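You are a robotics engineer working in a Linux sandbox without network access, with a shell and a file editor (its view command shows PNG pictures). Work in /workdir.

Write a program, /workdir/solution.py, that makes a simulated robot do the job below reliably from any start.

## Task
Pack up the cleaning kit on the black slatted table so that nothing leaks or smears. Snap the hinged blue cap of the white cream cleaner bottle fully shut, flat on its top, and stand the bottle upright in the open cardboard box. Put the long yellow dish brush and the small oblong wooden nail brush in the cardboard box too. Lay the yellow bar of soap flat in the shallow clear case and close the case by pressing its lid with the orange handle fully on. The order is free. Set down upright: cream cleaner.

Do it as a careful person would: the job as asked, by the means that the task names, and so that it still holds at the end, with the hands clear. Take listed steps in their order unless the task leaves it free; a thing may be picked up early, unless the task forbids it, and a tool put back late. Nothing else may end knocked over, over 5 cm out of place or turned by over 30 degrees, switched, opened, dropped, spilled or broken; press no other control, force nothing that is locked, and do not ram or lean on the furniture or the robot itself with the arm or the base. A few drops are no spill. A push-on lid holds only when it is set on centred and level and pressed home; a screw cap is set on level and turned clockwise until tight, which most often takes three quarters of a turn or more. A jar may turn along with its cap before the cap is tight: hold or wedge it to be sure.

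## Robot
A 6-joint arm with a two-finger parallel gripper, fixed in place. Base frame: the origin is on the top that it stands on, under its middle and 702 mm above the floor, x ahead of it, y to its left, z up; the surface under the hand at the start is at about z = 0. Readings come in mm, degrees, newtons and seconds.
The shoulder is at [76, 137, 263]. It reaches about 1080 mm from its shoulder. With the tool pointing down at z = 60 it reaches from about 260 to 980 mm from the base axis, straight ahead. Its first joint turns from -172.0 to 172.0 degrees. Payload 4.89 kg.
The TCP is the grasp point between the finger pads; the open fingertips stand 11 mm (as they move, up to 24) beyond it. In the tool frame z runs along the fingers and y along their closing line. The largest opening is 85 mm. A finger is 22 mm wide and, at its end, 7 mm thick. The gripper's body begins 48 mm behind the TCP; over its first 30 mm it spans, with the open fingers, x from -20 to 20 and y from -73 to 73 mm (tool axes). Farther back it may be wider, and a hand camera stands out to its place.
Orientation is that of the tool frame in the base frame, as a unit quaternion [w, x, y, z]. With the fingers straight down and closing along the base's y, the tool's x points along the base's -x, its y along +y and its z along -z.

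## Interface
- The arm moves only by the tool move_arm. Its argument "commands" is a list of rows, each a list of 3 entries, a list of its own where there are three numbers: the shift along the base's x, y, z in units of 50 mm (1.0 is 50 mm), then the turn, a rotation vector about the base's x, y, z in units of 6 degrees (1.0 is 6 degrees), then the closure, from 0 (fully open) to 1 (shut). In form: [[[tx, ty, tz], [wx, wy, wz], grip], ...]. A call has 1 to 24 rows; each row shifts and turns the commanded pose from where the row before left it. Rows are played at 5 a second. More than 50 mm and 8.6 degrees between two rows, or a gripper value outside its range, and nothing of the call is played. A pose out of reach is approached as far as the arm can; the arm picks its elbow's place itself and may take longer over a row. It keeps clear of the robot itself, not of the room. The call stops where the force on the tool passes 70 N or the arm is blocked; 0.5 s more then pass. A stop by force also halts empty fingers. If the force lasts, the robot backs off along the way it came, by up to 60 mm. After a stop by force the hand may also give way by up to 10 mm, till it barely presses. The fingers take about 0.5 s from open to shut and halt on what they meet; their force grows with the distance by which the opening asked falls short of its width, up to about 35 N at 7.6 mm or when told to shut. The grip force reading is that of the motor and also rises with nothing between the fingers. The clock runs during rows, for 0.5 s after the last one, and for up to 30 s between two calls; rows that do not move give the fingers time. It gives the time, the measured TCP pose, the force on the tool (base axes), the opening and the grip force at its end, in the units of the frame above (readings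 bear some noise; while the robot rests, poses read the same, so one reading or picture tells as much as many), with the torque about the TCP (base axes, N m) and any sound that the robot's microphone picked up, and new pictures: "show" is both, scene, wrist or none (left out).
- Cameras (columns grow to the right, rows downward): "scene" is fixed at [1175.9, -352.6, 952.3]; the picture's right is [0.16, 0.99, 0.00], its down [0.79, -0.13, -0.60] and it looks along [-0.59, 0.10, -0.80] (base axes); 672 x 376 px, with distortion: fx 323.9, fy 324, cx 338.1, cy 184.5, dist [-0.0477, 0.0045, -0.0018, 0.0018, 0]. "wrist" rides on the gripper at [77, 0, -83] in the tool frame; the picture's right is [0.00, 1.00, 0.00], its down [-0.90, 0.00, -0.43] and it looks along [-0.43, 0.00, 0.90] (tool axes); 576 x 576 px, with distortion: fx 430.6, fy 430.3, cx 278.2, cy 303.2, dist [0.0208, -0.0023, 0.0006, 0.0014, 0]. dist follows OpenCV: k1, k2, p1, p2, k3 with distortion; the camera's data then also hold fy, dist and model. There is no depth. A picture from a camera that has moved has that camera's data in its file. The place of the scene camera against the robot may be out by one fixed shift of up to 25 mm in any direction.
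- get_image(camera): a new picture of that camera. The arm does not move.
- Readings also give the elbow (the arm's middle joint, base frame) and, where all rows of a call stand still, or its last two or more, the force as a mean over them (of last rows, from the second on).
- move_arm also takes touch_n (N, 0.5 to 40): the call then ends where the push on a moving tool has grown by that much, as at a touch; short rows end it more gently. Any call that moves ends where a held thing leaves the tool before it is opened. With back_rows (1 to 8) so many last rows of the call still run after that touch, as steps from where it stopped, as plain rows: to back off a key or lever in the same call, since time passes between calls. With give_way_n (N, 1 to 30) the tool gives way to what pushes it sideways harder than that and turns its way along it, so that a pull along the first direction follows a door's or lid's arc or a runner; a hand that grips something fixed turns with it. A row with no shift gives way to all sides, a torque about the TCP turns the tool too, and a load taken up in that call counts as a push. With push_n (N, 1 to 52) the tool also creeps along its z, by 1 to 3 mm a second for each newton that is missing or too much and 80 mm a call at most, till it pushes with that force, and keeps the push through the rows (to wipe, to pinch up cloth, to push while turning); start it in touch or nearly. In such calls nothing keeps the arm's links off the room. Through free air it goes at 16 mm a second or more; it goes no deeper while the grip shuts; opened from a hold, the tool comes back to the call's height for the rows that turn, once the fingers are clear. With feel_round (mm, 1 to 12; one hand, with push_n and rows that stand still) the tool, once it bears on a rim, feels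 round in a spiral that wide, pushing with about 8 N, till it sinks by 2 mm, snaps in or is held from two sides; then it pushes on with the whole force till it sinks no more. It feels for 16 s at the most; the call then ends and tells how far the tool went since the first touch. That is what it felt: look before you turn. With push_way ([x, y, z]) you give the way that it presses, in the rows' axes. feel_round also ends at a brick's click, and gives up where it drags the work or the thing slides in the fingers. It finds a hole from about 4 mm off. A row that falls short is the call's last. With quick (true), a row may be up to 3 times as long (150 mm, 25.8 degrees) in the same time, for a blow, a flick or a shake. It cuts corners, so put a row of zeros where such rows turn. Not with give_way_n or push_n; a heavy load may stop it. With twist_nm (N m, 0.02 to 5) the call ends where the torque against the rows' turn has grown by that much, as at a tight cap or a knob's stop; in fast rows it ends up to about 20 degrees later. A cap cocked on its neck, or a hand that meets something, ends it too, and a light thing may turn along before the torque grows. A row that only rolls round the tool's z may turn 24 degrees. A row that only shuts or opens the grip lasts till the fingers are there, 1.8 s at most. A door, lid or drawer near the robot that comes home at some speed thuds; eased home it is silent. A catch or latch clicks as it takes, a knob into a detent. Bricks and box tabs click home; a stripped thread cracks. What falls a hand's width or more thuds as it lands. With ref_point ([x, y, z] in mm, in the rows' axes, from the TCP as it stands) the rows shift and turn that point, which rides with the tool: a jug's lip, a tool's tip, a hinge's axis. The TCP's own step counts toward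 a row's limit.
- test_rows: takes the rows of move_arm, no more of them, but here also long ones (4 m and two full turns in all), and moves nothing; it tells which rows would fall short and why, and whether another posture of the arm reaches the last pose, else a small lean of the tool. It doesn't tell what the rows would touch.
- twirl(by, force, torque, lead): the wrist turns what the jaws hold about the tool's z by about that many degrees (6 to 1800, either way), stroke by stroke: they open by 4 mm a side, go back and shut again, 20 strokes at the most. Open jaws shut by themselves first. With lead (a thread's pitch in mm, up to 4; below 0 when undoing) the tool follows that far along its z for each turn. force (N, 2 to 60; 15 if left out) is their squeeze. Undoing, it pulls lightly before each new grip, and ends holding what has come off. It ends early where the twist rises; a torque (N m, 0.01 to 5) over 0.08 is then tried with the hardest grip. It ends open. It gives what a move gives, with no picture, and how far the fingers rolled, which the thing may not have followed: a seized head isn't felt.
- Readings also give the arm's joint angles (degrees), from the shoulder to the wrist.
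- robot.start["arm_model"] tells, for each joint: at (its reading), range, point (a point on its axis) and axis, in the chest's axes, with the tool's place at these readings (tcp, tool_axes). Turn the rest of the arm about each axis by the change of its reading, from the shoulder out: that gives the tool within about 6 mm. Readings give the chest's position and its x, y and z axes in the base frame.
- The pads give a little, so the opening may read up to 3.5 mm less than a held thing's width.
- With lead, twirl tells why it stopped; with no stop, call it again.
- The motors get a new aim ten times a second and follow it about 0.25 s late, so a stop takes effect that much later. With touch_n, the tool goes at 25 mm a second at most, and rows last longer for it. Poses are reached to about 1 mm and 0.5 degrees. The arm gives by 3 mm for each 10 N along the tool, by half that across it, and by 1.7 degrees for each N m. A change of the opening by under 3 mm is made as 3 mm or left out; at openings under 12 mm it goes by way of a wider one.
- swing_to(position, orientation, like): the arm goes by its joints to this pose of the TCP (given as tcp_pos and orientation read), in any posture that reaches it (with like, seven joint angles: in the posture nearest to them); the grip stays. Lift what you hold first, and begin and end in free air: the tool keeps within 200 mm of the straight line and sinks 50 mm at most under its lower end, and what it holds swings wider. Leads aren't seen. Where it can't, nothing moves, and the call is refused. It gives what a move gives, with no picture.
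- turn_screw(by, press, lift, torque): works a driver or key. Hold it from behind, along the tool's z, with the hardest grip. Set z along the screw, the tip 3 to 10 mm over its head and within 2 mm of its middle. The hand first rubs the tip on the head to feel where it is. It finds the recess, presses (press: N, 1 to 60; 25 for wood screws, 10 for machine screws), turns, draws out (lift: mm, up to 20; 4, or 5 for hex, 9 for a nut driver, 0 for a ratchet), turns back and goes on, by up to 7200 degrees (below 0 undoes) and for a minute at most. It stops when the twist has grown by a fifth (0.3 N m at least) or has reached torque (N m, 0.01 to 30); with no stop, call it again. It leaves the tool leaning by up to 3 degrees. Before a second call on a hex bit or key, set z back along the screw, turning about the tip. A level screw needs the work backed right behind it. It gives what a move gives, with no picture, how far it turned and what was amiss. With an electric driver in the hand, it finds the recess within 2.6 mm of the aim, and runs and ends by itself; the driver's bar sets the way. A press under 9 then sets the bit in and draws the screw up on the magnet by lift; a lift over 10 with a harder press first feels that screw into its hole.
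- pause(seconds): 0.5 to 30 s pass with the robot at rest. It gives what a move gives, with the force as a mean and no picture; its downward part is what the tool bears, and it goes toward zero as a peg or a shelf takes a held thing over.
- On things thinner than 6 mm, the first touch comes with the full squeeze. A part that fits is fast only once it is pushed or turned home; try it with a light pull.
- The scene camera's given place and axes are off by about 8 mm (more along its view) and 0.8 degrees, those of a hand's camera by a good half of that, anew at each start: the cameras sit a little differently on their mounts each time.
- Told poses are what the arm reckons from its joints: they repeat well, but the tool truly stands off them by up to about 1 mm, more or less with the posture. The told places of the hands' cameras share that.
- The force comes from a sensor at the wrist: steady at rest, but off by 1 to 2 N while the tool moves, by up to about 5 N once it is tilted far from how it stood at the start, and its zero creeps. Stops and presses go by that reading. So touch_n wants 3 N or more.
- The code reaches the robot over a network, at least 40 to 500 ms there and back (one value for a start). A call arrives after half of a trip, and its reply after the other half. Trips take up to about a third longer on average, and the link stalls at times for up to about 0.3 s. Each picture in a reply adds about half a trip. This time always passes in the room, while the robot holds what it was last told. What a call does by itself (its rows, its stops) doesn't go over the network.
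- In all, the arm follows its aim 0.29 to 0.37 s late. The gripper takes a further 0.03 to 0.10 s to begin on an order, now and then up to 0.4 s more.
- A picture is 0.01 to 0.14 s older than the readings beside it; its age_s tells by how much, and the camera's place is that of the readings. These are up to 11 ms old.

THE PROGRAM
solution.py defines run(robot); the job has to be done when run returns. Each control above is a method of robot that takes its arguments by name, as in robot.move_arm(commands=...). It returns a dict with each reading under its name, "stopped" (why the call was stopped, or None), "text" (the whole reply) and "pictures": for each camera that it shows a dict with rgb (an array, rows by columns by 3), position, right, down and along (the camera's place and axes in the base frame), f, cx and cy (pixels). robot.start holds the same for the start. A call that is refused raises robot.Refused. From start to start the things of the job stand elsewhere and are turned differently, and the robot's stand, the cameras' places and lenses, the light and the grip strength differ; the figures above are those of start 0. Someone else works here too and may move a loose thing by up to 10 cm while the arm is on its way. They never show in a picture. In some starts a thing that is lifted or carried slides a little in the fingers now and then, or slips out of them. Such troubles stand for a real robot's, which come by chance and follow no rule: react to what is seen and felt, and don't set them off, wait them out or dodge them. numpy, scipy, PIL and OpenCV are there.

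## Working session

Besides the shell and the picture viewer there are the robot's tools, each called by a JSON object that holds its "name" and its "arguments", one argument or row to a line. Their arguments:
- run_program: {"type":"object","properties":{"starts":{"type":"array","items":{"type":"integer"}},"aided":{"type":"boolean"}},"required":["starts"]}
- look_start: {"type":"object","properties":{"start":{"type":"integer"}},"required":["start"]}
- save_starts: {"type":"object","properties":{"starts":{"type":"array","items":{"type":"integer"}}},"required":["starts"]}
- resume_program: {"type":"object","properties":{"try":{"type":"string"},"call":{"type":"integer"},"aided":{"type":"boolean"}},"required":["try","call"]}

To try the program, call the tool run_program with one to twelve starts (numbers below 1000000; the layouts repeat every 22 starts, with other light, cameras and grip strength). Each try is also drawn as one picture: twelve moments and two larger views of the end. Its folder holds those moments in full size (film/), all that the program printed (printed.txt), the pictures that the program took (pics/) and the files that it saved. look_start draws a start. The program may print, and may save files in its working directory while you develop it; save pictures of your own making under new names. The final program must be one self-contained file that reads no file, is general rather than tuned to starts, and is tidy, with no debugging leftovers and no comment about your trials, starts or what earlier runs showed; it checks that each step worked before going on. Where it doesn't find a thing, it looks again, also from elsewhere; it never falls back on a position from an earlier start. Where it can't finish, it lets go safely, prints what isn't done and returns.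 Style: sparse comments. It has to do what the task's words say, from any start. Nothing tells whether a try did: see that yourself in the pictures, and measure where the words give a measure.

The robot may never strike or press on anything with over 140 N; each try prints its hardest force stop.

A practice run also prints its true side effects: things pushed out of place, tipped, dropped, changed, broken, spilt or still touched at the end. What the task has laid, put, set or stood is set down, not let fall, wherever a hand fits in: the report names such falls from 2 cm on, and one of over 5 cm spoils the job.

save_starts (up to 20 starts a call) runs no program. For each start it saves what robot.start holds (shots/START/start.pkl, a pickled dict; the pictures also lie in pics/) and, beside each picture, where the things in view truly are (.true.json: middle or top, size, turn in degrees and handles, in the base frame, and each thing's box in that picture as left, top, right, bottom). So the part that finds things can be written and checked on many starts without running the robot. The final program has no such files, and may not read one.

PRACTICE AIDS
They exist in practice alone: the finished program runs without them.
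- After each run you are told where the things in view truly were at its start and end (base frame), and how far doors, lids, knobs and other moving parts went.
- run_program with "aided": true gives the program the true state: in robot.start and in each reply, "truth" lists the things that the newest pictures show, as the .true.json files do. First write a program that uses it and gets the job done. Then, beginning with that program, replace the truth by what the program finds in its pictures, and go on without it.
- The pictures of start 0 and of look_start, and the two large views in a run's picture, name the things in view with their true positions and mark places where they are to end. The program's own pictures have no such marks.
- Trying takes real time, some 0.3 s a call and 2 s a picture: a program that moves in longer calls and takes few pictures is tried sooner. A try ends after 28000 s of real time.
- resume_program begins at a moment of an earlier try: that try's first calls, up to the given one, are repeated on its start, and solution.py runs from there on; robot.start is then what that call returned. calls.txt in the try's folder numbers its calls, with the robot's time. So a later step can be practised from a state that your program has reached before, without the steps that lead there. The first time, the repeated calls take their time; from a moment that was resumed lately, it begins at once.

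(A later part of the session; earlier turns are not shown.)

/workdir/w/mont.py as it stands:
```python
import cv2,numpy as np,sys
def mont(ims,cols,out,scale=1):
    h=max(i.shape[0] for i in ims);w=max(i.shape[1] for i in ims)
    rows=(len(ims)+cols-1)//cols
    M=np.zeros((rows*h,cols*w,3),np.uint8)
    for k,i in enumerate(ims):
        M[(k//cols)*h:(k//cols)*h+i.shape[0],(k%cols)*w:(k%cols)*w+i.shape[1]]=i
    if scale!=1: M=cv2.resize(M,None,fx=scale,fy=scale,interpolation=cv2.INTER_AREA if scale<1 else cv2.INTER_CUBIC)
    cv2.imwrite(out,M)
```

View /workdir/w/m0.png

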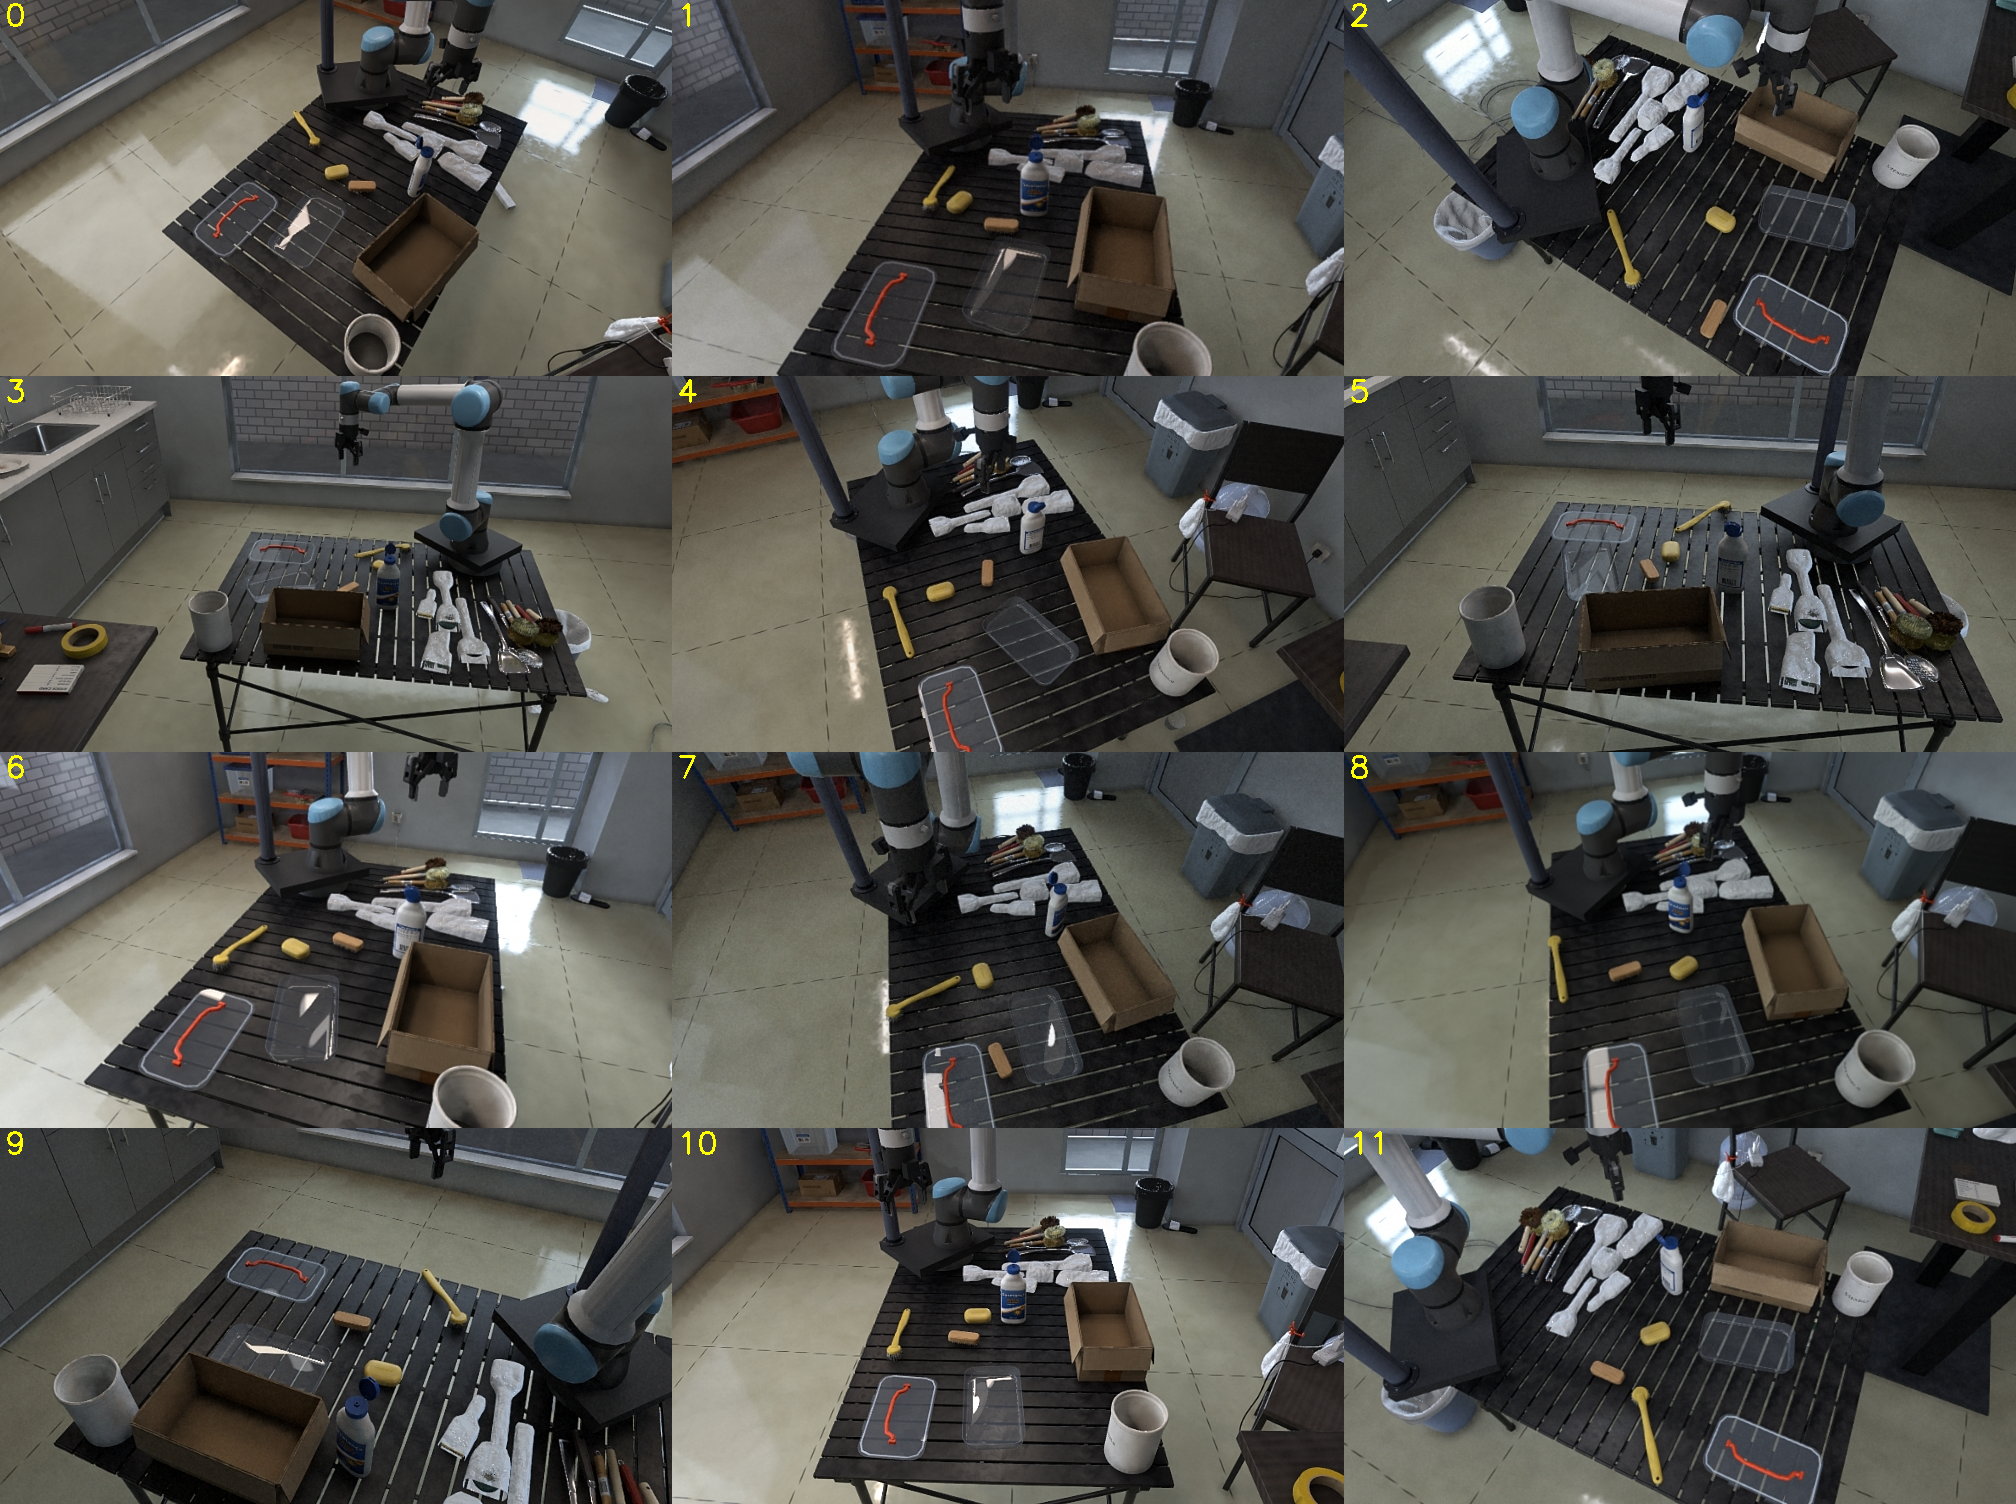

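View /workdir/w/m12.png

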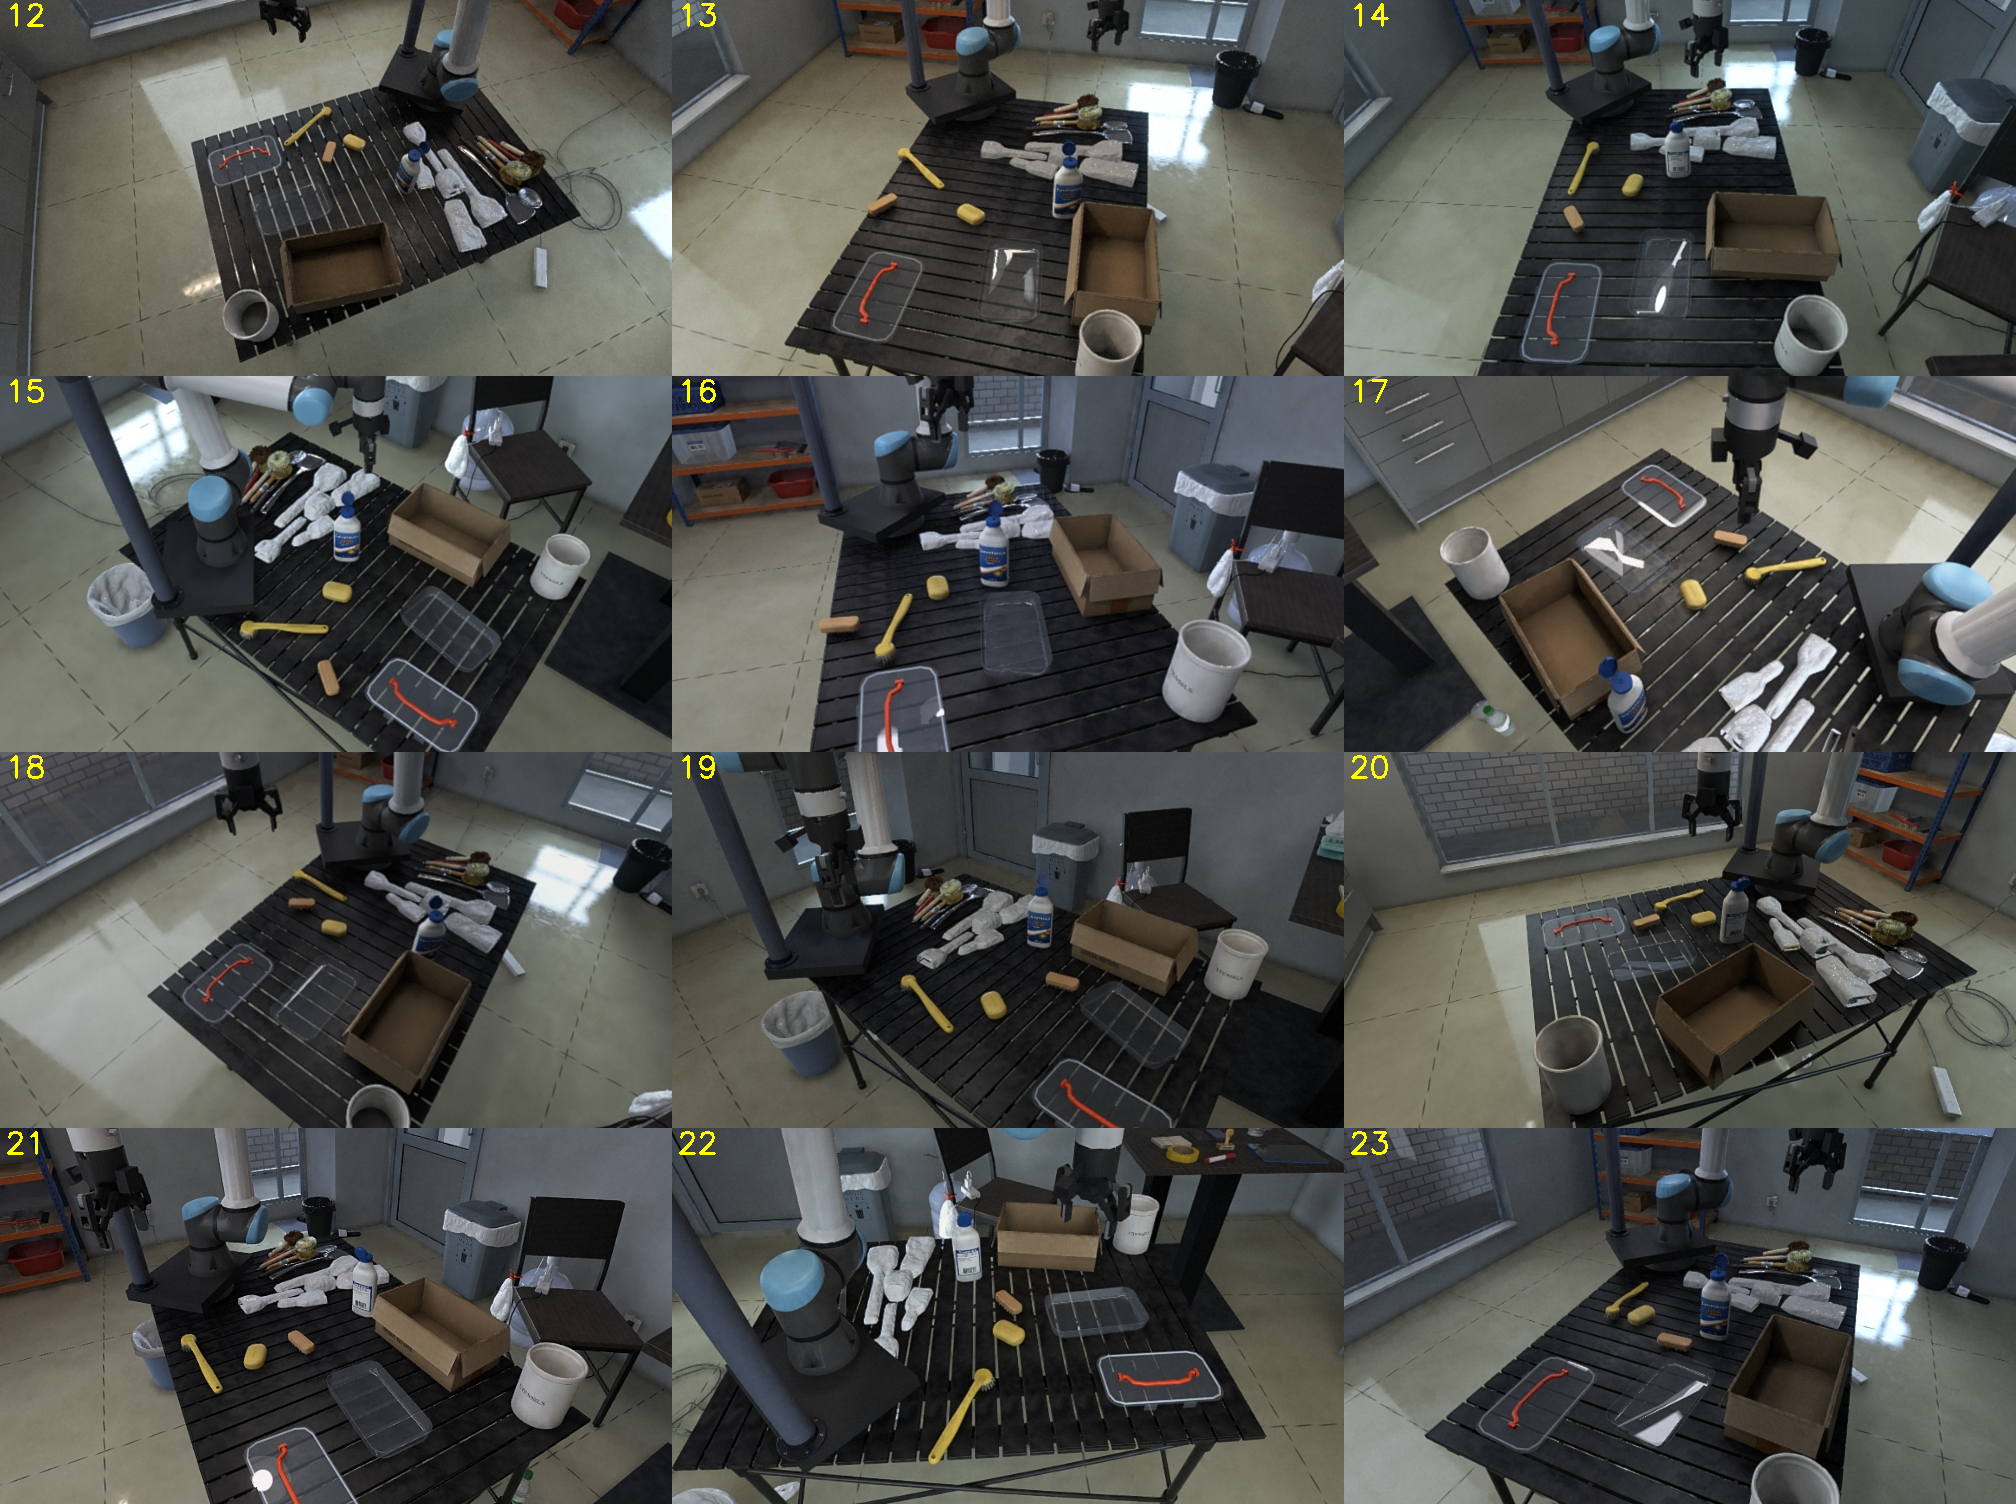

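```bash
cd /workdir; cat > w/tab.py <<'E'
import json,pickle,numpy as np
names={}
for s in range(40):
    T={}
    for c in('scene','wrist'):
        for t in json.load(open(f'shots/{s}/pics/000_{c}.true.json'))['things']:
            T.setdefault(t['name']+('' if 'centre' in t else '_top'),t)
    d=pickle.load(open(f'shots/{s}/start.pkl','rb'))
    for k,t in T.items(): names.setdefault(k,{})[s]=t
    print(s,d['tcp_pos'],d['orientation'],d['joint angles'],d['chest position'],d['pictures']['scene']['position'],d['pictures']['wrist']['f'],d['pictures']['wrist']['rgb'].shape)
print({k:len(v) for k,v in names.items()})
for k in ['cream cleaner flip lid','cream cleaner','dispatch carton','clear case','dish brush','nail brush','bar of soap']:
    print(k)
    for s,t in names[k].items():
        if s<26:print('  ',s,[b for a,b in t.items() if a not in('name','box','moves','foot_top_z','shut_open')])
E
python3 w/tab.py
```

```text
0 [492.2, 83.2, 377.5] [0.0, 0.0, 1.0, 0.0] [-6.9, -9.2, 0.0, 108.4, 99.2, 90.0, -6.8] [0.0, -0.0, 263.0] [1175.9 -352.6  952.3] 430.6 (576, 576, 3)
1 [568.8, -226.4, 421.0] [0.0, -0.001, 1.0, 0.0] [-37.9, 6.6, 0.0, 86.6, 93.3, 90.0, -38.0] [-0.1, 0.0, 263.0] [1207.  -593.   764.2] 430.6 (576, 576, 3)
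2 [588.7, -172.7, 388.2] [0.0, -0.001, 1.0, 0.0] [-32.0, 7.0, 0.0, 91.1, 98.0, 90.0, -32.1] [0.1, -0.0, 262.9] [ 255.7 -686.6 1025.6] 430.6 (576, 576, 3)
3 [333.6, -437.5, 388.6] [0.0, 0.0, 1.0, 0.0] [-73.0, 1.4, 0.0, 97.0, 98.4, 90.0, -73.0] [0.0, 0.0, 263.0] [1504.8 1001.6 1091.8] 430.6 (576, 576, 3)
4 [457.7, -120.7, 404.3] [-0.001, 0.0, 1.0, 0.001] [-35.8, -13.2, 0.0, 107.6, 94.3, 89.9, -35.7] [0.1, 0.1, 263.0] [ 776.2 -768.7 1004.2] 430.6 (576, 576, 3)
5 [546.1, -240.8, 433.3] [0.001, 0.0, 1.0, -0.001] [-40.6, 4.5, 0.0, 87.2, 91.9, 90.0, -40.7] [-0.1, 0.0, 263.1] [1238.4  698.6  904.3] 430.6 (576, 576, 3)
6 [476.5, 80.8, 442.9] [0.0, -0.001, 1.0, 0.0] [-7.5, -12.2, 0.0, 101.2, 89.1, 90.0, -7.5] [-0.2, 0.1, 262.8] [1236.7 -588.9  711.1] 430.6 (576, 576, 3)
7 [454.4, -358.1, 471.9] [-0.001, 0.0, 1.0, 0.0] [-56.8, 3.4, 0.0, 82.7, 86.0, 90.1, -56.7] [-0.1, 0.0, 263.1] [ 854.3 -676.5  968.9] 430.6 (576, 576, 3)
8 [523.0, -50.5, 389.3] [0.0, 0.0, 1.0, 0.0] [-23.0, -5.7, 0.0, 103.7, 98.0, 90.0, -23.0] [0.1, 0.1, 263.0] [ 858.9 -746.   933.4] 430.6 (576, 576, 3)
9 [299.6, -372.4, 431.3] [0.0, -0.001, 1.0, 0.0] [-74.9, -9.4, 0.0, 100.8, 91.4, 90.0, -75.0] [-0.0, 0.0, 263.0] [810.2 397.4 908. ] 430.6 (576, 576, 3)
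10 [399.6, -372.7, 472.9] [0.0, 0.0, 1.0, 0.0] [-63.1, -0.7, 0.0, 86.7, 86.1, 90.0, -63.1] [-0.0, -0.0, 263.2] [1328.5 -898.2  952.8] 430.6 (576, 576, 3)
11 [557.5, -14.7, 394.6] [0.0, -0.001, 1.0, 0.0] [-17.3, -1.2, 0.0, 98.8, 97.6, 90.0, -17.4] [-0.1, -0.0, 263.1] [ 426.4 -802.6 1017.3] 430.6 (576, 576, 3)
12 [419.6, -438.4, 448.7] [0.0, -0.001, 1.0, 0.0] [-64.3, 7.9, 0.0, 81.1, 89.1, 90.0, -64.4] [-0.0, -0.1, 262.9] [1118.1   32.4 1058.5] 430.6 (576, 576, 3)
13 [493.3, 243.2, 387.0] [-0.001, 0.0, 1.0, 0.0] [13.6, -1.2, 0.0, 99.8, 98.5, 90.0, 13.6] [0.0, 0.1, 262.9] [1573.4 -798.8 1045.1] 430.6 (576, 576, 3)
14 [602.1, -23.2, 391.2] [0.001, 0.0, 1.0, 0.0] [-16.8, 5.0, 0.0, 92.8, 97.8, 90.0, -16.8] [-0.0, 0.0, 263.0] [1231.  -697.8  895.1] 430.6 (576, 576, 3)
15 [482.7, 16.0, 384.3] [0.0, 0.0, 1.0, 0.0] [-16.3, -11.9, 0.0, 109.6, 97.7, 90.0, -16.3] [-0.1, -0.0, 263.0] [  306.1 -1014.8  1206. ] 430.6 (576, 576, 3)
16 [499.3, -255.4, 458.8] [0.001, 0.0, 1.0, -0.001] [-45.4, -0.2, 0.0, 88.4, 88.2, 90.0, -45.5] [-0.0, 0.2, 263.1] [ 982.  -886.7  688.7] 430.6 (576, 576, 3)
17 [476.0, -61.7, 482.6] [0.0, 0.0, 1.0, 0.0] [-27.0, -12.3, 0.0, 95.5, 83.2, 90.0, -27.0] [-0.1, 0.0, 263.1] [571.4 447.  964.8] 430.6 (576, 576, 3)
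18 [446.4, -423.9, 448.3] [0.0, -0.001, 1.0, 0.0] [-61.2, 8.9, 0.0, 80.0, 88.9, 90.0, -61.2] [-0.0, -0.1, 263.0] [1180.7 -366.6  894.2] 430.6 (576, 576, 3)
19 [225.7, -390.6, 416.3] [0.0, 0.0, 1.0, 0.0] [-85.4, -12.0, 0.0, 105.0, 92.9, 90.0, -85.4] [0.1, 0.1, 263.1] [  476.6 -1070.3   760. ] 430.6 (576, 576, 3)
20 [518.4, -156.3, 379.0] [0.0, 0.0, 1.0, -0.001] [-34.9, -2.8, 0.0, 102.6, 99.8, 90.0, -34.9] [-0.1, 0.0, 262.9] [1323.2  101.1  691.6] 430.6 (576, 576, 3)
21 [239.0, -489.7, 443.1] [0.0, 0.0, 1.0, 0.0] [-84.8, 1.6, 0.0, 88.8, 90.4, 90.0, -84.9] [-0.3, 0.0, 263.1] [  784.6 -1030.7   743.2] 430.6 (576, 576, 3)
22 [474.5, -383.8, 384.3] [0.0, 0.0, 1.0, 0.0] [-56.5, 8.3, 0.0, 90.1, 98.4, 90.1, -56.5] [0.1, 0.2, 262.8] [-112.6 -711.9  771.2] 430.6 (576, 576, 3)
23 [604.0, 125.1, 433.9] [0.0, 0.0, 1.0, -0.001] [-0.9, 6.8, 0.0, 84.6, 91.4, 90.1, -0.9] [0.0, -0.0, 263.0] [1317.3 -485.2  691.4] 430.6 (576, 576, 3)
24 [420.1, -139.0, 380.5] [0.0, -0.001, 1.0, 0.0] [-41.4, -17.5, 0.0, 114.2, 96.8, 90.0, -41.5] [-0.0, -0.1, 263.0] [1195.9 -556.4  787.6] 430.6 (576, 576, 3)
25 [509.7, 255.8, 474.4] [0.0, 0.0, 1.0, 0.0] [14.6, 1.2, 0.0, 84.6, 85.8, 90.0, 14.7] [0.0, 0.1, 262.9] [1291.    12.5  874.9] 430.6 (576, 576, 3)
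26 [371.2, -318.9, 377.4] [0.0, 0.0, 1.0, 0.0] [-63.3, -8.4, 0.0, 107.8, 99.4, 90.0, -63.3] [-0.0, -0.1, 263.1] [ 775.7 -833.8  948.2] 430.6 (576, 576, 3)
27 [300.9, -363.9, 419.2] [-0.001, -0.001, 1.0, 0.0] [-74.3, -10.2, 0.0, 103.2, 92.9, 90.1, -74.4] [-0.0, 0.0, 263.0] [ 960.  -670.5  963.4] 430.6 (576, 576, 3)
28 [417.6, -373.6, 463.4] [0.0, 0.0, 1.0, 0.0] [-61.3, 1.0, 0.0, 86.4, 87.5, 90.0, -61.3] [-0.0, -0.2, 262.8] [1061.  -731.2  807.6] 430.6 (576, 576, 3)
29 [564.4, -48.6, 377.5] [0.0, 0.0, 1.0, 0.0] [-20.8, 0.4, 0.0, 99.7, 100.1, 90.0, -20.8] [0.1, 0.2, 263.2] [ 947.6 -506.7 1021. ] 430.6 (576, 576, 3)
30 [301.6, -342.4, 386.3] [0.0, -0.001, 1.0, 0.001] [-73.5, -12.5, 0.0, 109.7, 97.2, 90.0, -73.6] [-0.1, 0.0, 263.0] [991.8 265.4 949.9] 430.6 (576, 576, 3)
31 [620.7, 28.5, 380.5] [0.001, 0.0, 1.0, 0.0] [-10.9, 7.8, 0.0, 91.2, 99.1, 90.0, -10.9] [0.0, -0.0, 263.0] [ -804.4 -1027.1  1120.4] 430.6 (576, 576, 3)
32 [487.2, 86.9, 475.6] [-0.001, 0.0, 1.0, 0.0] [-6.4, -10.2, 0.0, 94.8, 84.6, 90.0, -6.4] [0.1, 0.1, 263.0] [ 759.7 -964.8  697.2] 430.6 (576, 576, 3)
33 [558.6, -200.7, 429.0] [0.0, -0.001, 1.0, 0.0] [-36.4, 3.9, 0.0, 88.5, 92.4, 90.0, -36.4] [0.2, 0.0, 263.1] [ -71.7 -663.2  751.5] 430.6 (576, 576, 3)
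34 [588.3, -187.8, 462.7] [0.0, 0.0, 1.0, 0.0] [-33.4, 7.2, 0.0, 79.9, 87.0, 90.0, -33.4] [0.0, -0.1, 262.9] [ 232.3 -677.3 1042.1] 430.6 (576, 576, 3)
35 [437.2, 65.2, 434.6] [0.0, 0.0, 1.0, 0.0] [-10.7, -18.3, 0.0, 106.8, 88.5, 90.0, -10.7] [-0.1, -0.1, 262.9] [ 1822.3 -1056.5  1248.5] 430.6 (576, 576, 3)
36 [453.6, -9.7, 457.7] [0.0, -0.003, 1.0, 0.0] [-21.3, -16.5, 0.0, 102.2, 85.8, 90.0, -21.7] [-0.0, 0.0, 263.0] [1666.  -587.5 1056.3] 430.6 (576, 576, 3)
37 [436.2, 216.4, 449.3] [0.001, 0.0, 1.0, 0.0] [11.9, -10.8, 0.0, 99.2, 88.5, 90.0, 11.9] [0.0, -0.3, 262.9] [ 128.8 -832.   803.9] 430.6 (576, 576, 3)
38 [436.1, 128.1, 481.7] [0.0, 0.0, 1.0, 0.0] [-0.9, -15.6, 0.0, 98.1, 82.5, 90.0, -1.0] [0.1, 0.1, 263.0] [ 914.9 -901.1  724.4] 430.6 (576, 576, 3)
39 [474.1, -235.8, 427.2] [-0.001, -0.001, 1.0, -0.001] [-46.0, -4.6, 0.0, 97.2, 92.5, 90.1, -46.0] [-0.1, -0.0, 263.0] [405.2 405.4 977.2] 430.6 (576, 576, 3)
{'cream cleaner flip lid': 40, 'cream cleaner': 40, 'carton_top': 34, 'dish brush': 40, 'dispatch carton': 40, 'nail brush': 40, 'bar of soap': 40, 'clear case_top': 40, 'clear case': 40, 'laundry brush': 11, 'laundry brush sleeve': 10, 'flat brush': 8, 'flat brush sleeve': 10, 'shoe brush sleeve': 4, 'ladle sleeve': 5, 'sauce ladle sleeve': 2, 'nylon pot brush': 1, 'wok turner': 1, 'sisal pot brush': 1, 'coir pot brush': 1, 'case handle': 1, 'clear case lid': 1}
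cream cleaner flip lid
   0 [[532.0, 24.0, 224.0], [[529.0, 21.0, 246.0]], [0.82, -0.58, 0.0], [538.0, 33.0, 207.0], 110.0]
   1 [[498.0, -34.0, 224.0], [[495.0, -31.0, 246.0]], [-0.64, -0.77, 0.0], [506.0, -41.0, 207.0], 110.0]
   2 [[494.0, 4.0, 224.0], [[496.0, 1.0, 246.0]], [0.74, 0.67, 0.0], [486.0, 12.0, 207.0], 110.0]
   3 [[480.0, -19.0, 224.0], [[477.0, -22.0, 246.0]], [0.72, -0.69, 0.0], [487.0, -11.0, 207.0], 110.0]
   4 [[543.0, 9.0, 224.0], [[546.0, 7.0, 246.0]], [0.68, 0.74, 0.0], [535.0, 16.0, 207.0], 110.0]
   5 [[463.0, -43.0, 224.0], [[466.0, -41.0, 246.0]], [-0.56, 0.83, 0.0], [454.0, -49.0, 207.0], 110.0]
   6 [[559.0, -4.0, 224.0], [[562.0, -7.0, 246.0]], [0.79, 0.62, 0.0], [553.0, 4.0, 207.0], 110.0]
   7 [[518.0, 90.0, 224.0], [[514.0, 90.0, 246.0]], [-0.1, -0.99, 0.0], [529.0, 89.0, 207.0], 110.0]
   8 [[389.0, 5.0, 224.0], [[389.0, 9.0, 246.0]], [-0.99, -0.13, 0.0], [391.0, -5.0, 207.0], 110.0]
   9 [[570.0, -40.0, 224.0], [[566.0, -42.0, 246.0]], [0.35, -0.94, 0.0], [580.0, -37.0, 207.0], 110.0]
   10 [[459.0, -64.0, 224.0], [[456.0, -61.0, 246.0]], [-0.72, -0.7, 0.0], [466.0, -71.0, 207.0], 110.0]
   11 [[653.0, -70.0, 224.0], [[649.0, -71.0, 246.0]], [0.28, -0.96, 0.0], [663.0, -67.0, 207.0], 110.0]
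   12 [[475.0, 38.0, 224.0], [[472.0, 40.0, 246.0]], [-0.67, -0.74, 0.0], [483.0, 31.0, 207.0], 110.0]
   13 [[695.0, -46.0, 224.0], [[691.0, -44.0, 246.0]], [-0.46, -0.89, 0.0], [704.0, -51.0, 207.0], 110.0]
   14 [[572.0, -114.0, 224.0], [[575.0, -117.0, 246.0]], [0.64, 0.77, 0.0], [564.0, -107.0, 207.0], 110.0]
   15 [[441.0, 42.0, 224.0], [[441.0, 46.0, 246.0]], [-0.99, 0.15, 0.0], [439.0, 32.0, 207.0], 110.0]
   16 [[510.0, -103.0, 224.0], [[509.0, -99.0, 246.0]], [-0.95, -0.31, 0.0], [513.0, -113.0, 207.0], 110.0]
   17 [[713.0, 114.0, 224.0], [[716.0, 112.0, 246.0]], [0.59, 0.81, 0.0], [704.0, 121.0, 207.0], 110.0]
   18 [[546.0, 49.0, 224.0], [[542.0, 50.0, 246.0]], [-0.1, -0.99, 0.0], [556.0, 48.0, 207.0], 110.0]
   19 [[692.0, -4.0, 224.0], [[693.0, 0.0, 246.0]], [-0.93, 0.37, 0.0], [688.0, -14.0, 207.0], 110.0]
   20 [[449.0, -73.0, 224.0], [[452.0, -71.0, 246.0]], [-0.63, 0.77, 0.0], [440.0, -80.0, 207.0], 110.0]
   21 [[576.0, -10.0, 224.0], [[575.0, -14.0, 246.0]], [0.95, -0.32, 0.0], [580.0, 0.0, 207.0], 110.0]
   22 [[532.0, 24.0, 224.0], [[529.0, 21.0, 246.0]], [0.82, -0.58, 0.0], [538.0, 32.0, 207.0], 110.0]
   23 [[498.0, -34.0, 224.0], [[495.0, -31.0, 246.0]], [-0.64, -0.77, 0.0], [506.0, -41.0, 207.0], 110.0]
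   24 [[494.0, 4.0, 224.0], [[496.0, 1.0, 246.0]], [0.74, 0.67, 0.0], [486.0, 12.0, 207.0], 110.0]
   25 [[480.0, -19.0, 224.0], [[477.0, -22.0, 246.0]], [0.72, -0.69, 0.0], [487.0, -12.0, 207.0], 110.0]
cream cleaner
   0 [[549.0, 49.0, 103.0], [80.0, 46.0, 205.0], 145.0, 0]
   1 [[522.0, -54.0, 103.0], [80.0, 46.0, 205.0], 50.0, 0]
   2 [[473.0, 26.0, 103.0], [80.0, 46.0, 205.0], -138.0, 0]
   3 [[501.0, 3.0, 103.0], [80.0, 46.0, 205.0], 136.0, 0]
   4 [[520.0, 30.0, 103.0], [80.0, 46.0, 205.0], -132.0, 0]
   5 [[438.0, -60.0, 103.0], [80.0, 46.0, 205.0], -56.0, 0]
   6 [[540.0, 20.0, 103.0], [80.0, 46.0, 205.0], -142.0, 0]
   7 [[549.0, 86.0, 103.0], [80.0, 46.0, 205.0], 84.0, 0]
   8 [[393.0, -25.0, 103.0], [80.0, 46.0, 205.0], 7.0, 0]
   9 [[598.0, -29.0, 103.0], [80.0, 46.0, 205.0], 111.0, 0]
   10 [[480.0, -85.0, 103.0], [80.0, 46.0, 205.0], 44.0, 0]
   11 [[682.0, -61.0, 103.0], [80.0, 46.0, 205.0], 106.0, 0]
   12 [[498.0, 17.0, 103.0], [80.0, 46.0, 205.0], 48.0, 0]
   13 [[722.0, -60.0, 103.0], [80.0, 46.0, 205.0], 62.0, 0]
   14 [[549.0, -95.0, 103.0], [80.0, 46.0, 205.0], -130.0, 0]
   15 [[436.0, 12.0, 103.0], [80.0, 46.0, 205.0], -9.0, 0]
   16 [[520.0, -132.0, 103.0], [80.0, 46.0, 205.0], 18.0, 0]
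   17 [[688.0, 133.0, 103.0], [80.0, 46.0, 205.0], -126.0, 0]
   18 [[576.0, 46.0, 103.0], [80.0, 46.0, 205.0], 84.0, 0]
   19 [[680.0, -33.0, 103.0], [80.0, 46.0, 205.0], -22.0, 0]
   20 [[425.0, -92.0, 103.0], [80.0, 46.0, 205.0], -51.0, 0]
   21 [[586.0, 19.0, 103.0], [80.0, 46.0, 205.0], 161.0, 0]
   22 [[549.0, 49.0, 103.0], [80.0, 46.0, 205.0], 145.0, 0]
   23 [[522.0, -54.0, 103.0], [80.0, 46.0, 205.0], 50.0, 0]
   24 [[473.0, 26.0, 103.0], [80.0, 46.0, 205.0], -138.0, 0]
   25 [[501.0, 3.0, 103.0], [80.0, 46.0, 205.0], 136.0, 0]
dispatch carton
   0 [[821.0, -47.0, 65.0], [348.0, 227.0, 130.0], 125.0, 0]
   1 [[820.0, -14.0, 65.0], [348.0, 227.0, 130.0], -50.0, 0]
   2 [[783.0, -37.0, 65.0], [348.0, 227.0, 130.0], 134.0, 0]
   3 [[808.0, -8.0, 65.0], [348.0, 227.0, 130.0], 137.0, 0]
   4 [[823.0, -89.0, 65.0], [348.0, 227.0, 130.0], -54.0, 0]
   5 [[765.0, 9.0, 65.0], [348.0, 227.0, 130.0], 146.0, 0]
   6 [[806.0, -88.0, 65.0], [348.0, 227.0, 130.0], -45.0, 0]
   7 [[793.0, -16.0, 65.0], [348.0, 227.0, 130.0], -39.0, 0]
   8 [[764.0, -15.0, 65.0], [348.0, 227.0, 130.0], 128.0, 0]
   9 [[806.0, -159.0, 65.0], [348.0, 227.0, 130.0], -45.0, 0]
   10 [[762.0, 28.0, 65.0], [348.0, 227.0, 130.0], -44.0, 0]
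   11 [[972.0, -140.0, 65.0], [348.0, 227.0, 130.0], -38.0, 0]
   12 [[881.0, -74.0, 65.0], [348.0, 227.0, 130.0], -55.0, 0]
   13 [[993.0, -117.0, 65.0], [348.0, 227.0, 130.0], -42.0, 0]
   14 [[959.0, -137.0, 65.0], [348.0, 227.0, 130.0], 42.0, 0]
   15 [[758.0, 17.0, 65.0], [348.0, 227.0, 130.0], -44.0, 0]
   16 [[773.0, 32.0, 65.0], [348.0, 227.0, 130.0], 129.0, 0]
   17 [[838.0, -43.0, 65.0], [348.0, 227.0, 130.0], -54.0, 0]
   18 [[806.0, -88.0, 65.0], [348.0, 227.0, 130.0], -45.0, 0]
   19 [[947.0, -159.0, 65.0], [348.0, 227.0, 130.0], -45.0, 0]
   20 [[766.0, 12.0, 65.0], [348.0, 227.0, 130.0], 151.0, 0]
   21 [[821.0, -103.0, 65.0], [348.0, 227.0, 130.0], -40.0, 0]
   22 [[821.0, -47.0, 65.0], [348.0, 227.0, 130.0], 125.0, 0]
   23 [[820.0, -14.0, 65.0], [348.0, 227.0, 130.0], -50.0, 0]
   24 [[783.0, -37.0, 65.0], [348.0, 227.0, 130.0], 134.0, 0]
   25 [[808.0, -8.0, 65.0], [348.0, 227.0, 130.0], 137.0, 0]
clear case
   0 [[652.0, -345.0, 17.0], [265.0, 155.0, 34.0], 140.0, 0]
   1 [[709.0, -274.0, 17.0], [265.0, 155.0, 34.0], -52.0, 0]
   2 [[714.0, -324.0, 17.0], [265.0, 155.0, 34.0], -29.0, 0]
   3 [[740.0, -329.0, 17.0], [265.0, 155.0, 34.0], 167.0, 0]
   4 [[649.0, -305.0, 17.0], [265.0, 155.0, 34.0], 158.0, 0]
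   5 [[710.0, -374.0, 17.0], [265.0, 155.0, 34.0], 64.0, 0]
   6 [[635.0, -345.0, 17.0], [265.0, 155.0, 34.0], 151.0, 0]
   7 [[707.0, -283.0, 17.0], [265.0, 155.0, 34.0], -45.0, 0]
   8 [[672.0, -318.0, 17.0], [265.0, 155.0, 34.0], -45.0, 0]
   9 [[679.0, -332.0, 17.0], [265.0, 155.0, 34.0], -43.0, 0]
   10 [[720.0, -389.0, 17.0], [265.0, 155.0, 34.0], -41.0, 0]
   11 [[808.0, -340.0, 17.0], [265.0, 155.0, 34.0], -32.0, 0]
   12 [[743.0, -318.0, 17.0], [265.0, 155.0, 34.0], -45.0, 0]
   13 [[858.0, -341.0, 17.0], [265.0, 155.0, 34.0], -37.0, 0]
   14 [[813.0, -400.0, 17.0], [265.0, 155.0, 34.0], 132.0, 0]
   15 [[688.0, -300.0, 17.0], [265.0, 155.0, 34.0], 126.0, 0]
   16 [[671.0, -298.0, 17.0], [265.0, 155.0, 34.0], -56.0, 0]
   17 [[743.0, -318.0, 17.0], [265.0, 155.0, 34.0], -45.0, 0]
   18 [[672.0, -318.0, 17.0], [265.0, 155.0, 34.0], -45.0, 0]
   19 [[853.0, -429.0, 17.0], [265.0, 155.0, 34.0], 118.0, 0]
   20 [[620.0, -295.0, 17.0], [265.0, 155.0, 34.0], -49.0, 0]
   21 [[706.0, -380.0, 17.0], [265.0, 155.0, 34.0], 133.0, 0]
   22 [[652.0, -345.0, 17.0], [265.0, 155.0, 34.0], 140.0, 0]
   23 [[709.0, -274.0, 17.0], [265.0, 155.0, 34.0], -52.0, 0]
   24 [[714.0, -324.0, 17.0], [265.0, 155.0, 34.0], -29.0, 0]
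   25 [[740.0, -329.0, 17.0], [265.0, 155.0, 34.0], 167.0, 0]
dish brush
   0 [[188.0, -303.0, 20.0], [250.0, 50.0, 39.0], 16.0, 0, [[125.0, -322.0, 13.0]]]
   1 [[257.0, -232.0, 20.0], [250.0, 50.0, 39.0], -45.0, 0, [[211.0, -186.0, 13.0]]]
   2 [[189.0, -276.0, 20.0], [250.0, 50.0, 39.0], -82.0, 0, [[180.0, -212.0, 13.0]]]
   3 [[267.0, -276.0, 19.0], [250.0, 50.0, 39.0], 153.0, 4, [[325.0, -304.0, 13.0]]]
   4 [[267.0, -404.0, 20.0], [250.0, 50.0, 39.0], 139.0, 0, [[317.0, -446.0, 13.0]]]
   5 [[245.0, -386.0, 20.0], [250.0, 50.0, 39.0], 180.0, 0, [[310.0, -386.0, 13.0]]]
   6 [[280.0, -393.0, 20.0], [250.0, 50.0, 39.0], -53.0, 0, [[240.0, -342.0, 13.0]]]
   7 [[344.0, -372.0, 20.0], [250.0, 50.0, 39.0], -112.0, 0, [[368.0, -311.0, 13.0]]]
   8 [[166.0, -373.0, 20.0], [250.0, 50.0, 39.0], 141.0, 0, [[216.0, -414.0, 13.0]]]
   9 [[181.0, -376.0, 20.0], [250.0, 50.0, 39.0], 82.0, 0, [[173.0, -441.0, 13.0]]]
   10 [[293.0, -399.0, 20.0], [250.0, 50.0, 39.0], -43.0, 0, [[245.0, -355.0, 13.0]]]
   11 [[465.0, -486.0, 20.0], [250.0, 50.0, 39.0], 84.0, 0, [[459.0, -551.0, 13.0]]]
   12 [[398.0, -419.0, 20.0], [250.0, 50.0, 39.0], 157.0, 0, [[458.0, -444.0, 13.0]]]
   13 [[287.0, -345.0, 20.0], [250.0, 50.0, 39.0], -170.0, 4, [[351.0, -333.0, 13.0]]]
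   14 [[297.0, -318.0, 20.0], [250.0, 50.0, 39.0], 125.0, 0, [[335.0, -371.0, 13.0]]]
   15 [[225.0, -250.0, 20.0], [250.0, 50.0, 39.0], 176.0, 0, [[290.0, -254.0, 13.0]]]
   16 [[408.0, -416.0, 20.0], [250.0, 50.0, 39.0], -62.0, 0, [[377.0, -360.0, 13.0]]]
   17 [[291.0, -266.0, 20.0], [250.0, 50.0, 39.0], 17.0, 0, [[229.0, -286.0, 13.0]]]
   18 [[184.0, -246.0, 20.0], [250.0, 50.0, 39.0], -133.0, 0, [[228.0, -198.0, 13.0]]]
   19 [[321.0, -294.0, 20.0], [250.0, 50.0, 39.0], 124.0, 0, [[358.0, -348.0, 13.0]]]
   20 [[279.0, -339.0, 20.0], [250.0, 50.0, 39.0], -24.0, 0, [[220.0, -313.0, 13.0]]]
   21 [[220.0, -357.0, 20.0], [250.0, 50.0, 39.0], 142.0, 0, [[271.0, -397.0, 13.0]]]
   22 [[187.0, -303.0, 20.0], [250.0, 50.0, 39.0], 16.0, 0, [[125.0, -322.0, 13.0]]]
   23 [[257.0, -232.0, 20.0], [250.0, 50.0, 39.0], -45.0, 0, [[211.0, -186.0, 13.0]]]
   24 [[189.0, -276.0, 20.0], [250.0, 50.0, 39.0], -82.0, 0, [[180.0, -212.0, 13.0]]]
   25 [[267.0, -276.0, 19.0], [250.0, 50.0, 39.0], 153.0, 4, [[325.0, -304.0, 13.0]]]
nail brush
   0 [[522.0, -141.0, 17.0], [95.0, 36.0, 34.0], -102.0, 0]
   1 [[534.0, -180.0, 17.0], [95.0, 36.0, 34.0], 48.0, 0]
   2 [[378.0, -526.0, 17.0], [95.0, 36.0, 34.0], 47.0, 0]
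   3 [[569.0, -138.0, 17.0], [95.0, 36.0, 34.0], -176.0, 0]
   4 [[437.0, -143.0, 17.0], [95.0, 36.0, 34.0], -66.0, 0]
   5 [[582.0, -248.0, 17.0], [95.0, 36.0, 34.0], 73.0, 0]
   6 [[423.0, -112.0, 17.0], [95.0, 36.0, 34.0], 28.0, 0]
   7 [[647.0, -412.0, 17.0], [95.0, 36.0, 34.0], 148.0, 0]
   8 [[356.0, -281.0, 17.0], [95.0, 36.0, 34.0], 54.0, 0]
   9 [[450.0, -377.0, 17.0], [95.0, 36.0, 34.0], 140.0, 0]
   10 [[458.0, -276.0, 17.0], [95.0, 36.0, 34.0], -144.0, 0]
   11 [[412.0, -296.0, 17.0], [95.0, 36.0, 34.0], 136.0, 0]
   12 [[488.0, -287.0, 17.0], [95.0, 36.0, 34.0], -170.0, 0]
   13 [[400.0, -521.0, 17.0], [95.0, 36.0, 34.0], 100.0, 0]
   14 [[483.0, -473.0, 17.0], [95.0, 36.0, 34.0], 169.0, 0]
   15 [[336.0, -418.0, 17.0], [95.0, 36.0, 34.0], -78.0, 0]
   16 [[292.0, -496.0, 17.0], [95.0, 36.0, 34.0], -144.0, 0]
   17 [[436.0, -370.0, 17.0], [95.0, 36.0, 34.0], 164.0, 0]
   18 [[279.0, -320.0, 17.0], [95.0, 36.0, 34.0], -101.0, 0]
   19 [[709.0, -258.0, 17.0], [95.0, 36.0, 34.0], -30.0, 0]
   20 [[472.0, -382.0, 17.0], [95.0, 36.0, 34.0], 144.0, 0]
   21 [[455.0, -209.0, 17.0], [95.0, 36.0, 34.0], -35.0, 0]
   22 [[522.0, -141.0, 17.0], [95.0, 36.0, 34.0], -102.0, 0]
   23 [[534.0, -180.0, 17.0], [95.0, 36.0, 34.0], 48.0, 0]
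   24 [[378.0, -526.0, 17.0], [95.0, 36.0, 34.0], 47.0, 0]
   25 [[569.0, -139.0, 17.0], [95.0, 36.0, 34.0], -176.0, 0]
bar of soap
   0 [[438.0, -217.0, 15.0], [87.0, 57.0, 30.0], 94.0, 0]
   1 [[366.0, -223.0, 15.0], [87.0, 57.0, 30.0], -66.0, 0]
   2 [[477.0, -266.0, 15.0], [87.0, 57.0, 30.0], 131.0, 0]
   3 [[349.0, -184.0, 15.0], [87.0, 57.0, 30.0], -72.0, 0]
   4 [[331.0, -264.0, 15.0], [87.0, 57.0, 30.0], 44.0, 0]
   5 [[465.0, -296.0, 15.0], [87.0, 57.0, 30.0], -130.0, 0]
   6 [[372.0, -259.0, 15.0], [87.0, 57.0, 30.0], -155.0, 0]
   7 [[452.0, -214.0, 15.0], [87.0, 57.0, 30.0], 141.0, 0]
   8 [[496.0, -174.0, 15.0], [87.0, 57.0, 30.0], 72.0, 0]
   9 [[448.0, -203.0, 15.0], [87.0, 57.0, 30.0], -39.0, 0]
   10 [[397.0, -167.0, 15.0], [87.0, 57.0, 30.0], -130.0, 0]
   11 [[574.0, -218.0, 15.0], [87.0, 57.0, 30.0], -176.0, 0]
   12 [[401.0, -220.0, 15.0], [87.0, 57.0, 30.0], 84.0, 0]
   13 [[580.0, -310.0, 15.0], [87.0, 57.0, 30.0], 20.0, 0]
   14 [[492.0, -250.0, 15.0], [87.0, 57.0, 30.0], 120.0, 0]
   15 [[390.0, -136.0, 15.0], [87.0, 57.0, 30.0], 157.0, 0]
   16 [[403.0, -247.0, 15.0], [87.0, 57.0, 30.0], -45.0, 0]
   17 [[547.0, -185.0, 15.0], [87.0, 57.0, 30.0], 111.0, 0]
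   18 [[411.0, -221.0, 15.0], [87.0, 57.0, 30.0], 63.0, 0]
   19 [[506.0, -323.0, 15.0], [87.0, 57.0, 30.0], 106.0, 0]
   20 [[368.0, -212.0, 15.0], [87.0, 57.0, 30.0], -45.0, 0]
   21 [[351.0, -293.0, 15.0], [87.0, 57.0, 30.0], 106.0, 0]
   22 [[438.0, -217.0, 15.0], [87.0, 57.0, 30.0], 94.0, 0]
   23 [[366.0, -223.0, 15.0], [87.0, 57.0, 30.0], -66.0, 0]
   24 [[477.0, -266.0, 15.0], [87.0, 57.0, 30.0], 131.0, 0]
   25 [[349.0, -184.0, 15.0], [87.0, 57.0, 30.0], -72.0, 0]
```

```bash
cd /workdir; grep -l "clear case lid" shots/*/pics/*.true.json; grep -l "case handle" shots/*/pics/*.true.json; python3 - <<'E'
import json,glob
for f in glob.glob('shots/*/pics/*.true.json'):
    for t in json.load(open(f))['things']:
        if t['name'] in('case handle','clear case lid'): print(f,t)
import sys;sys.path.insert(0,'w')
from mont import *
ims=[]
for s in range(0,12):
    i=cv2.imread(f'shots/{s}/pics/000_wrist.png');cv2.putText(i,str(s),(5,25),0,1,(0,255,255),2);ims.append(i)
mont(ims,4,f'w/mw0.png',0.85)
E
```

```text
shots/22/pics/000_scene.true.json
shots/22/pics/000_wrist.true.json
shots/22/pics/000_scene.true.json
shots/22/pics/000_wrist.true.json
shots/22/pics/000_wrist.true.json {'name': 'case handle', 'centre': [554.0, -592.0, 15.0], 'handles': [[548.0, -597.0, 16.0]], 'moves': 'turns', 'axis': [-0.71, 0.71, 0.0], 'pivot': [567.0, -579.0, 14.0], 'now': -0.0, 'shut_open': [0.0, 180.0], 'box': [54, 198, 160, 310]}
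shots/22/pics/000_wrist.true.json {'name': 'clear case lid', 'centre': [565.0, -581.0, 7.0], 'size': [274.0, 168.0, 26.0], 'yaw': -45.0, 'tilt': 4, 'foot_top_z': [-13.0, 26.0], 'box': [-12, 119, 234, 358]}
shots/22/pics/000_scene.true.json {'name': 'case handle', 'centre': [554.0, -592.0, 15.0], 'handles': [[548.0, -597.0, 16.0]], 'moves': 'turns', 'axis': [-0.71, 0.71, 0.0], 'pivot': [567.0, -579.0, 14.0], 'now': -0.0, 'shut_open': [0.0, 180.0], 'box': [450, 243, 523, 258]}
shots/22/pics/000_scene.true.json {'name': 'clear case lid', 'centre': [565.0, -581.0, 7.0], 'size': [274.0, 168.0, 26.0], 'yaw': -45.0, 'tilt': 4, 'foot_top_z': [-13.0, 26.0], 'box': [424, 222, 552, 282]}
```

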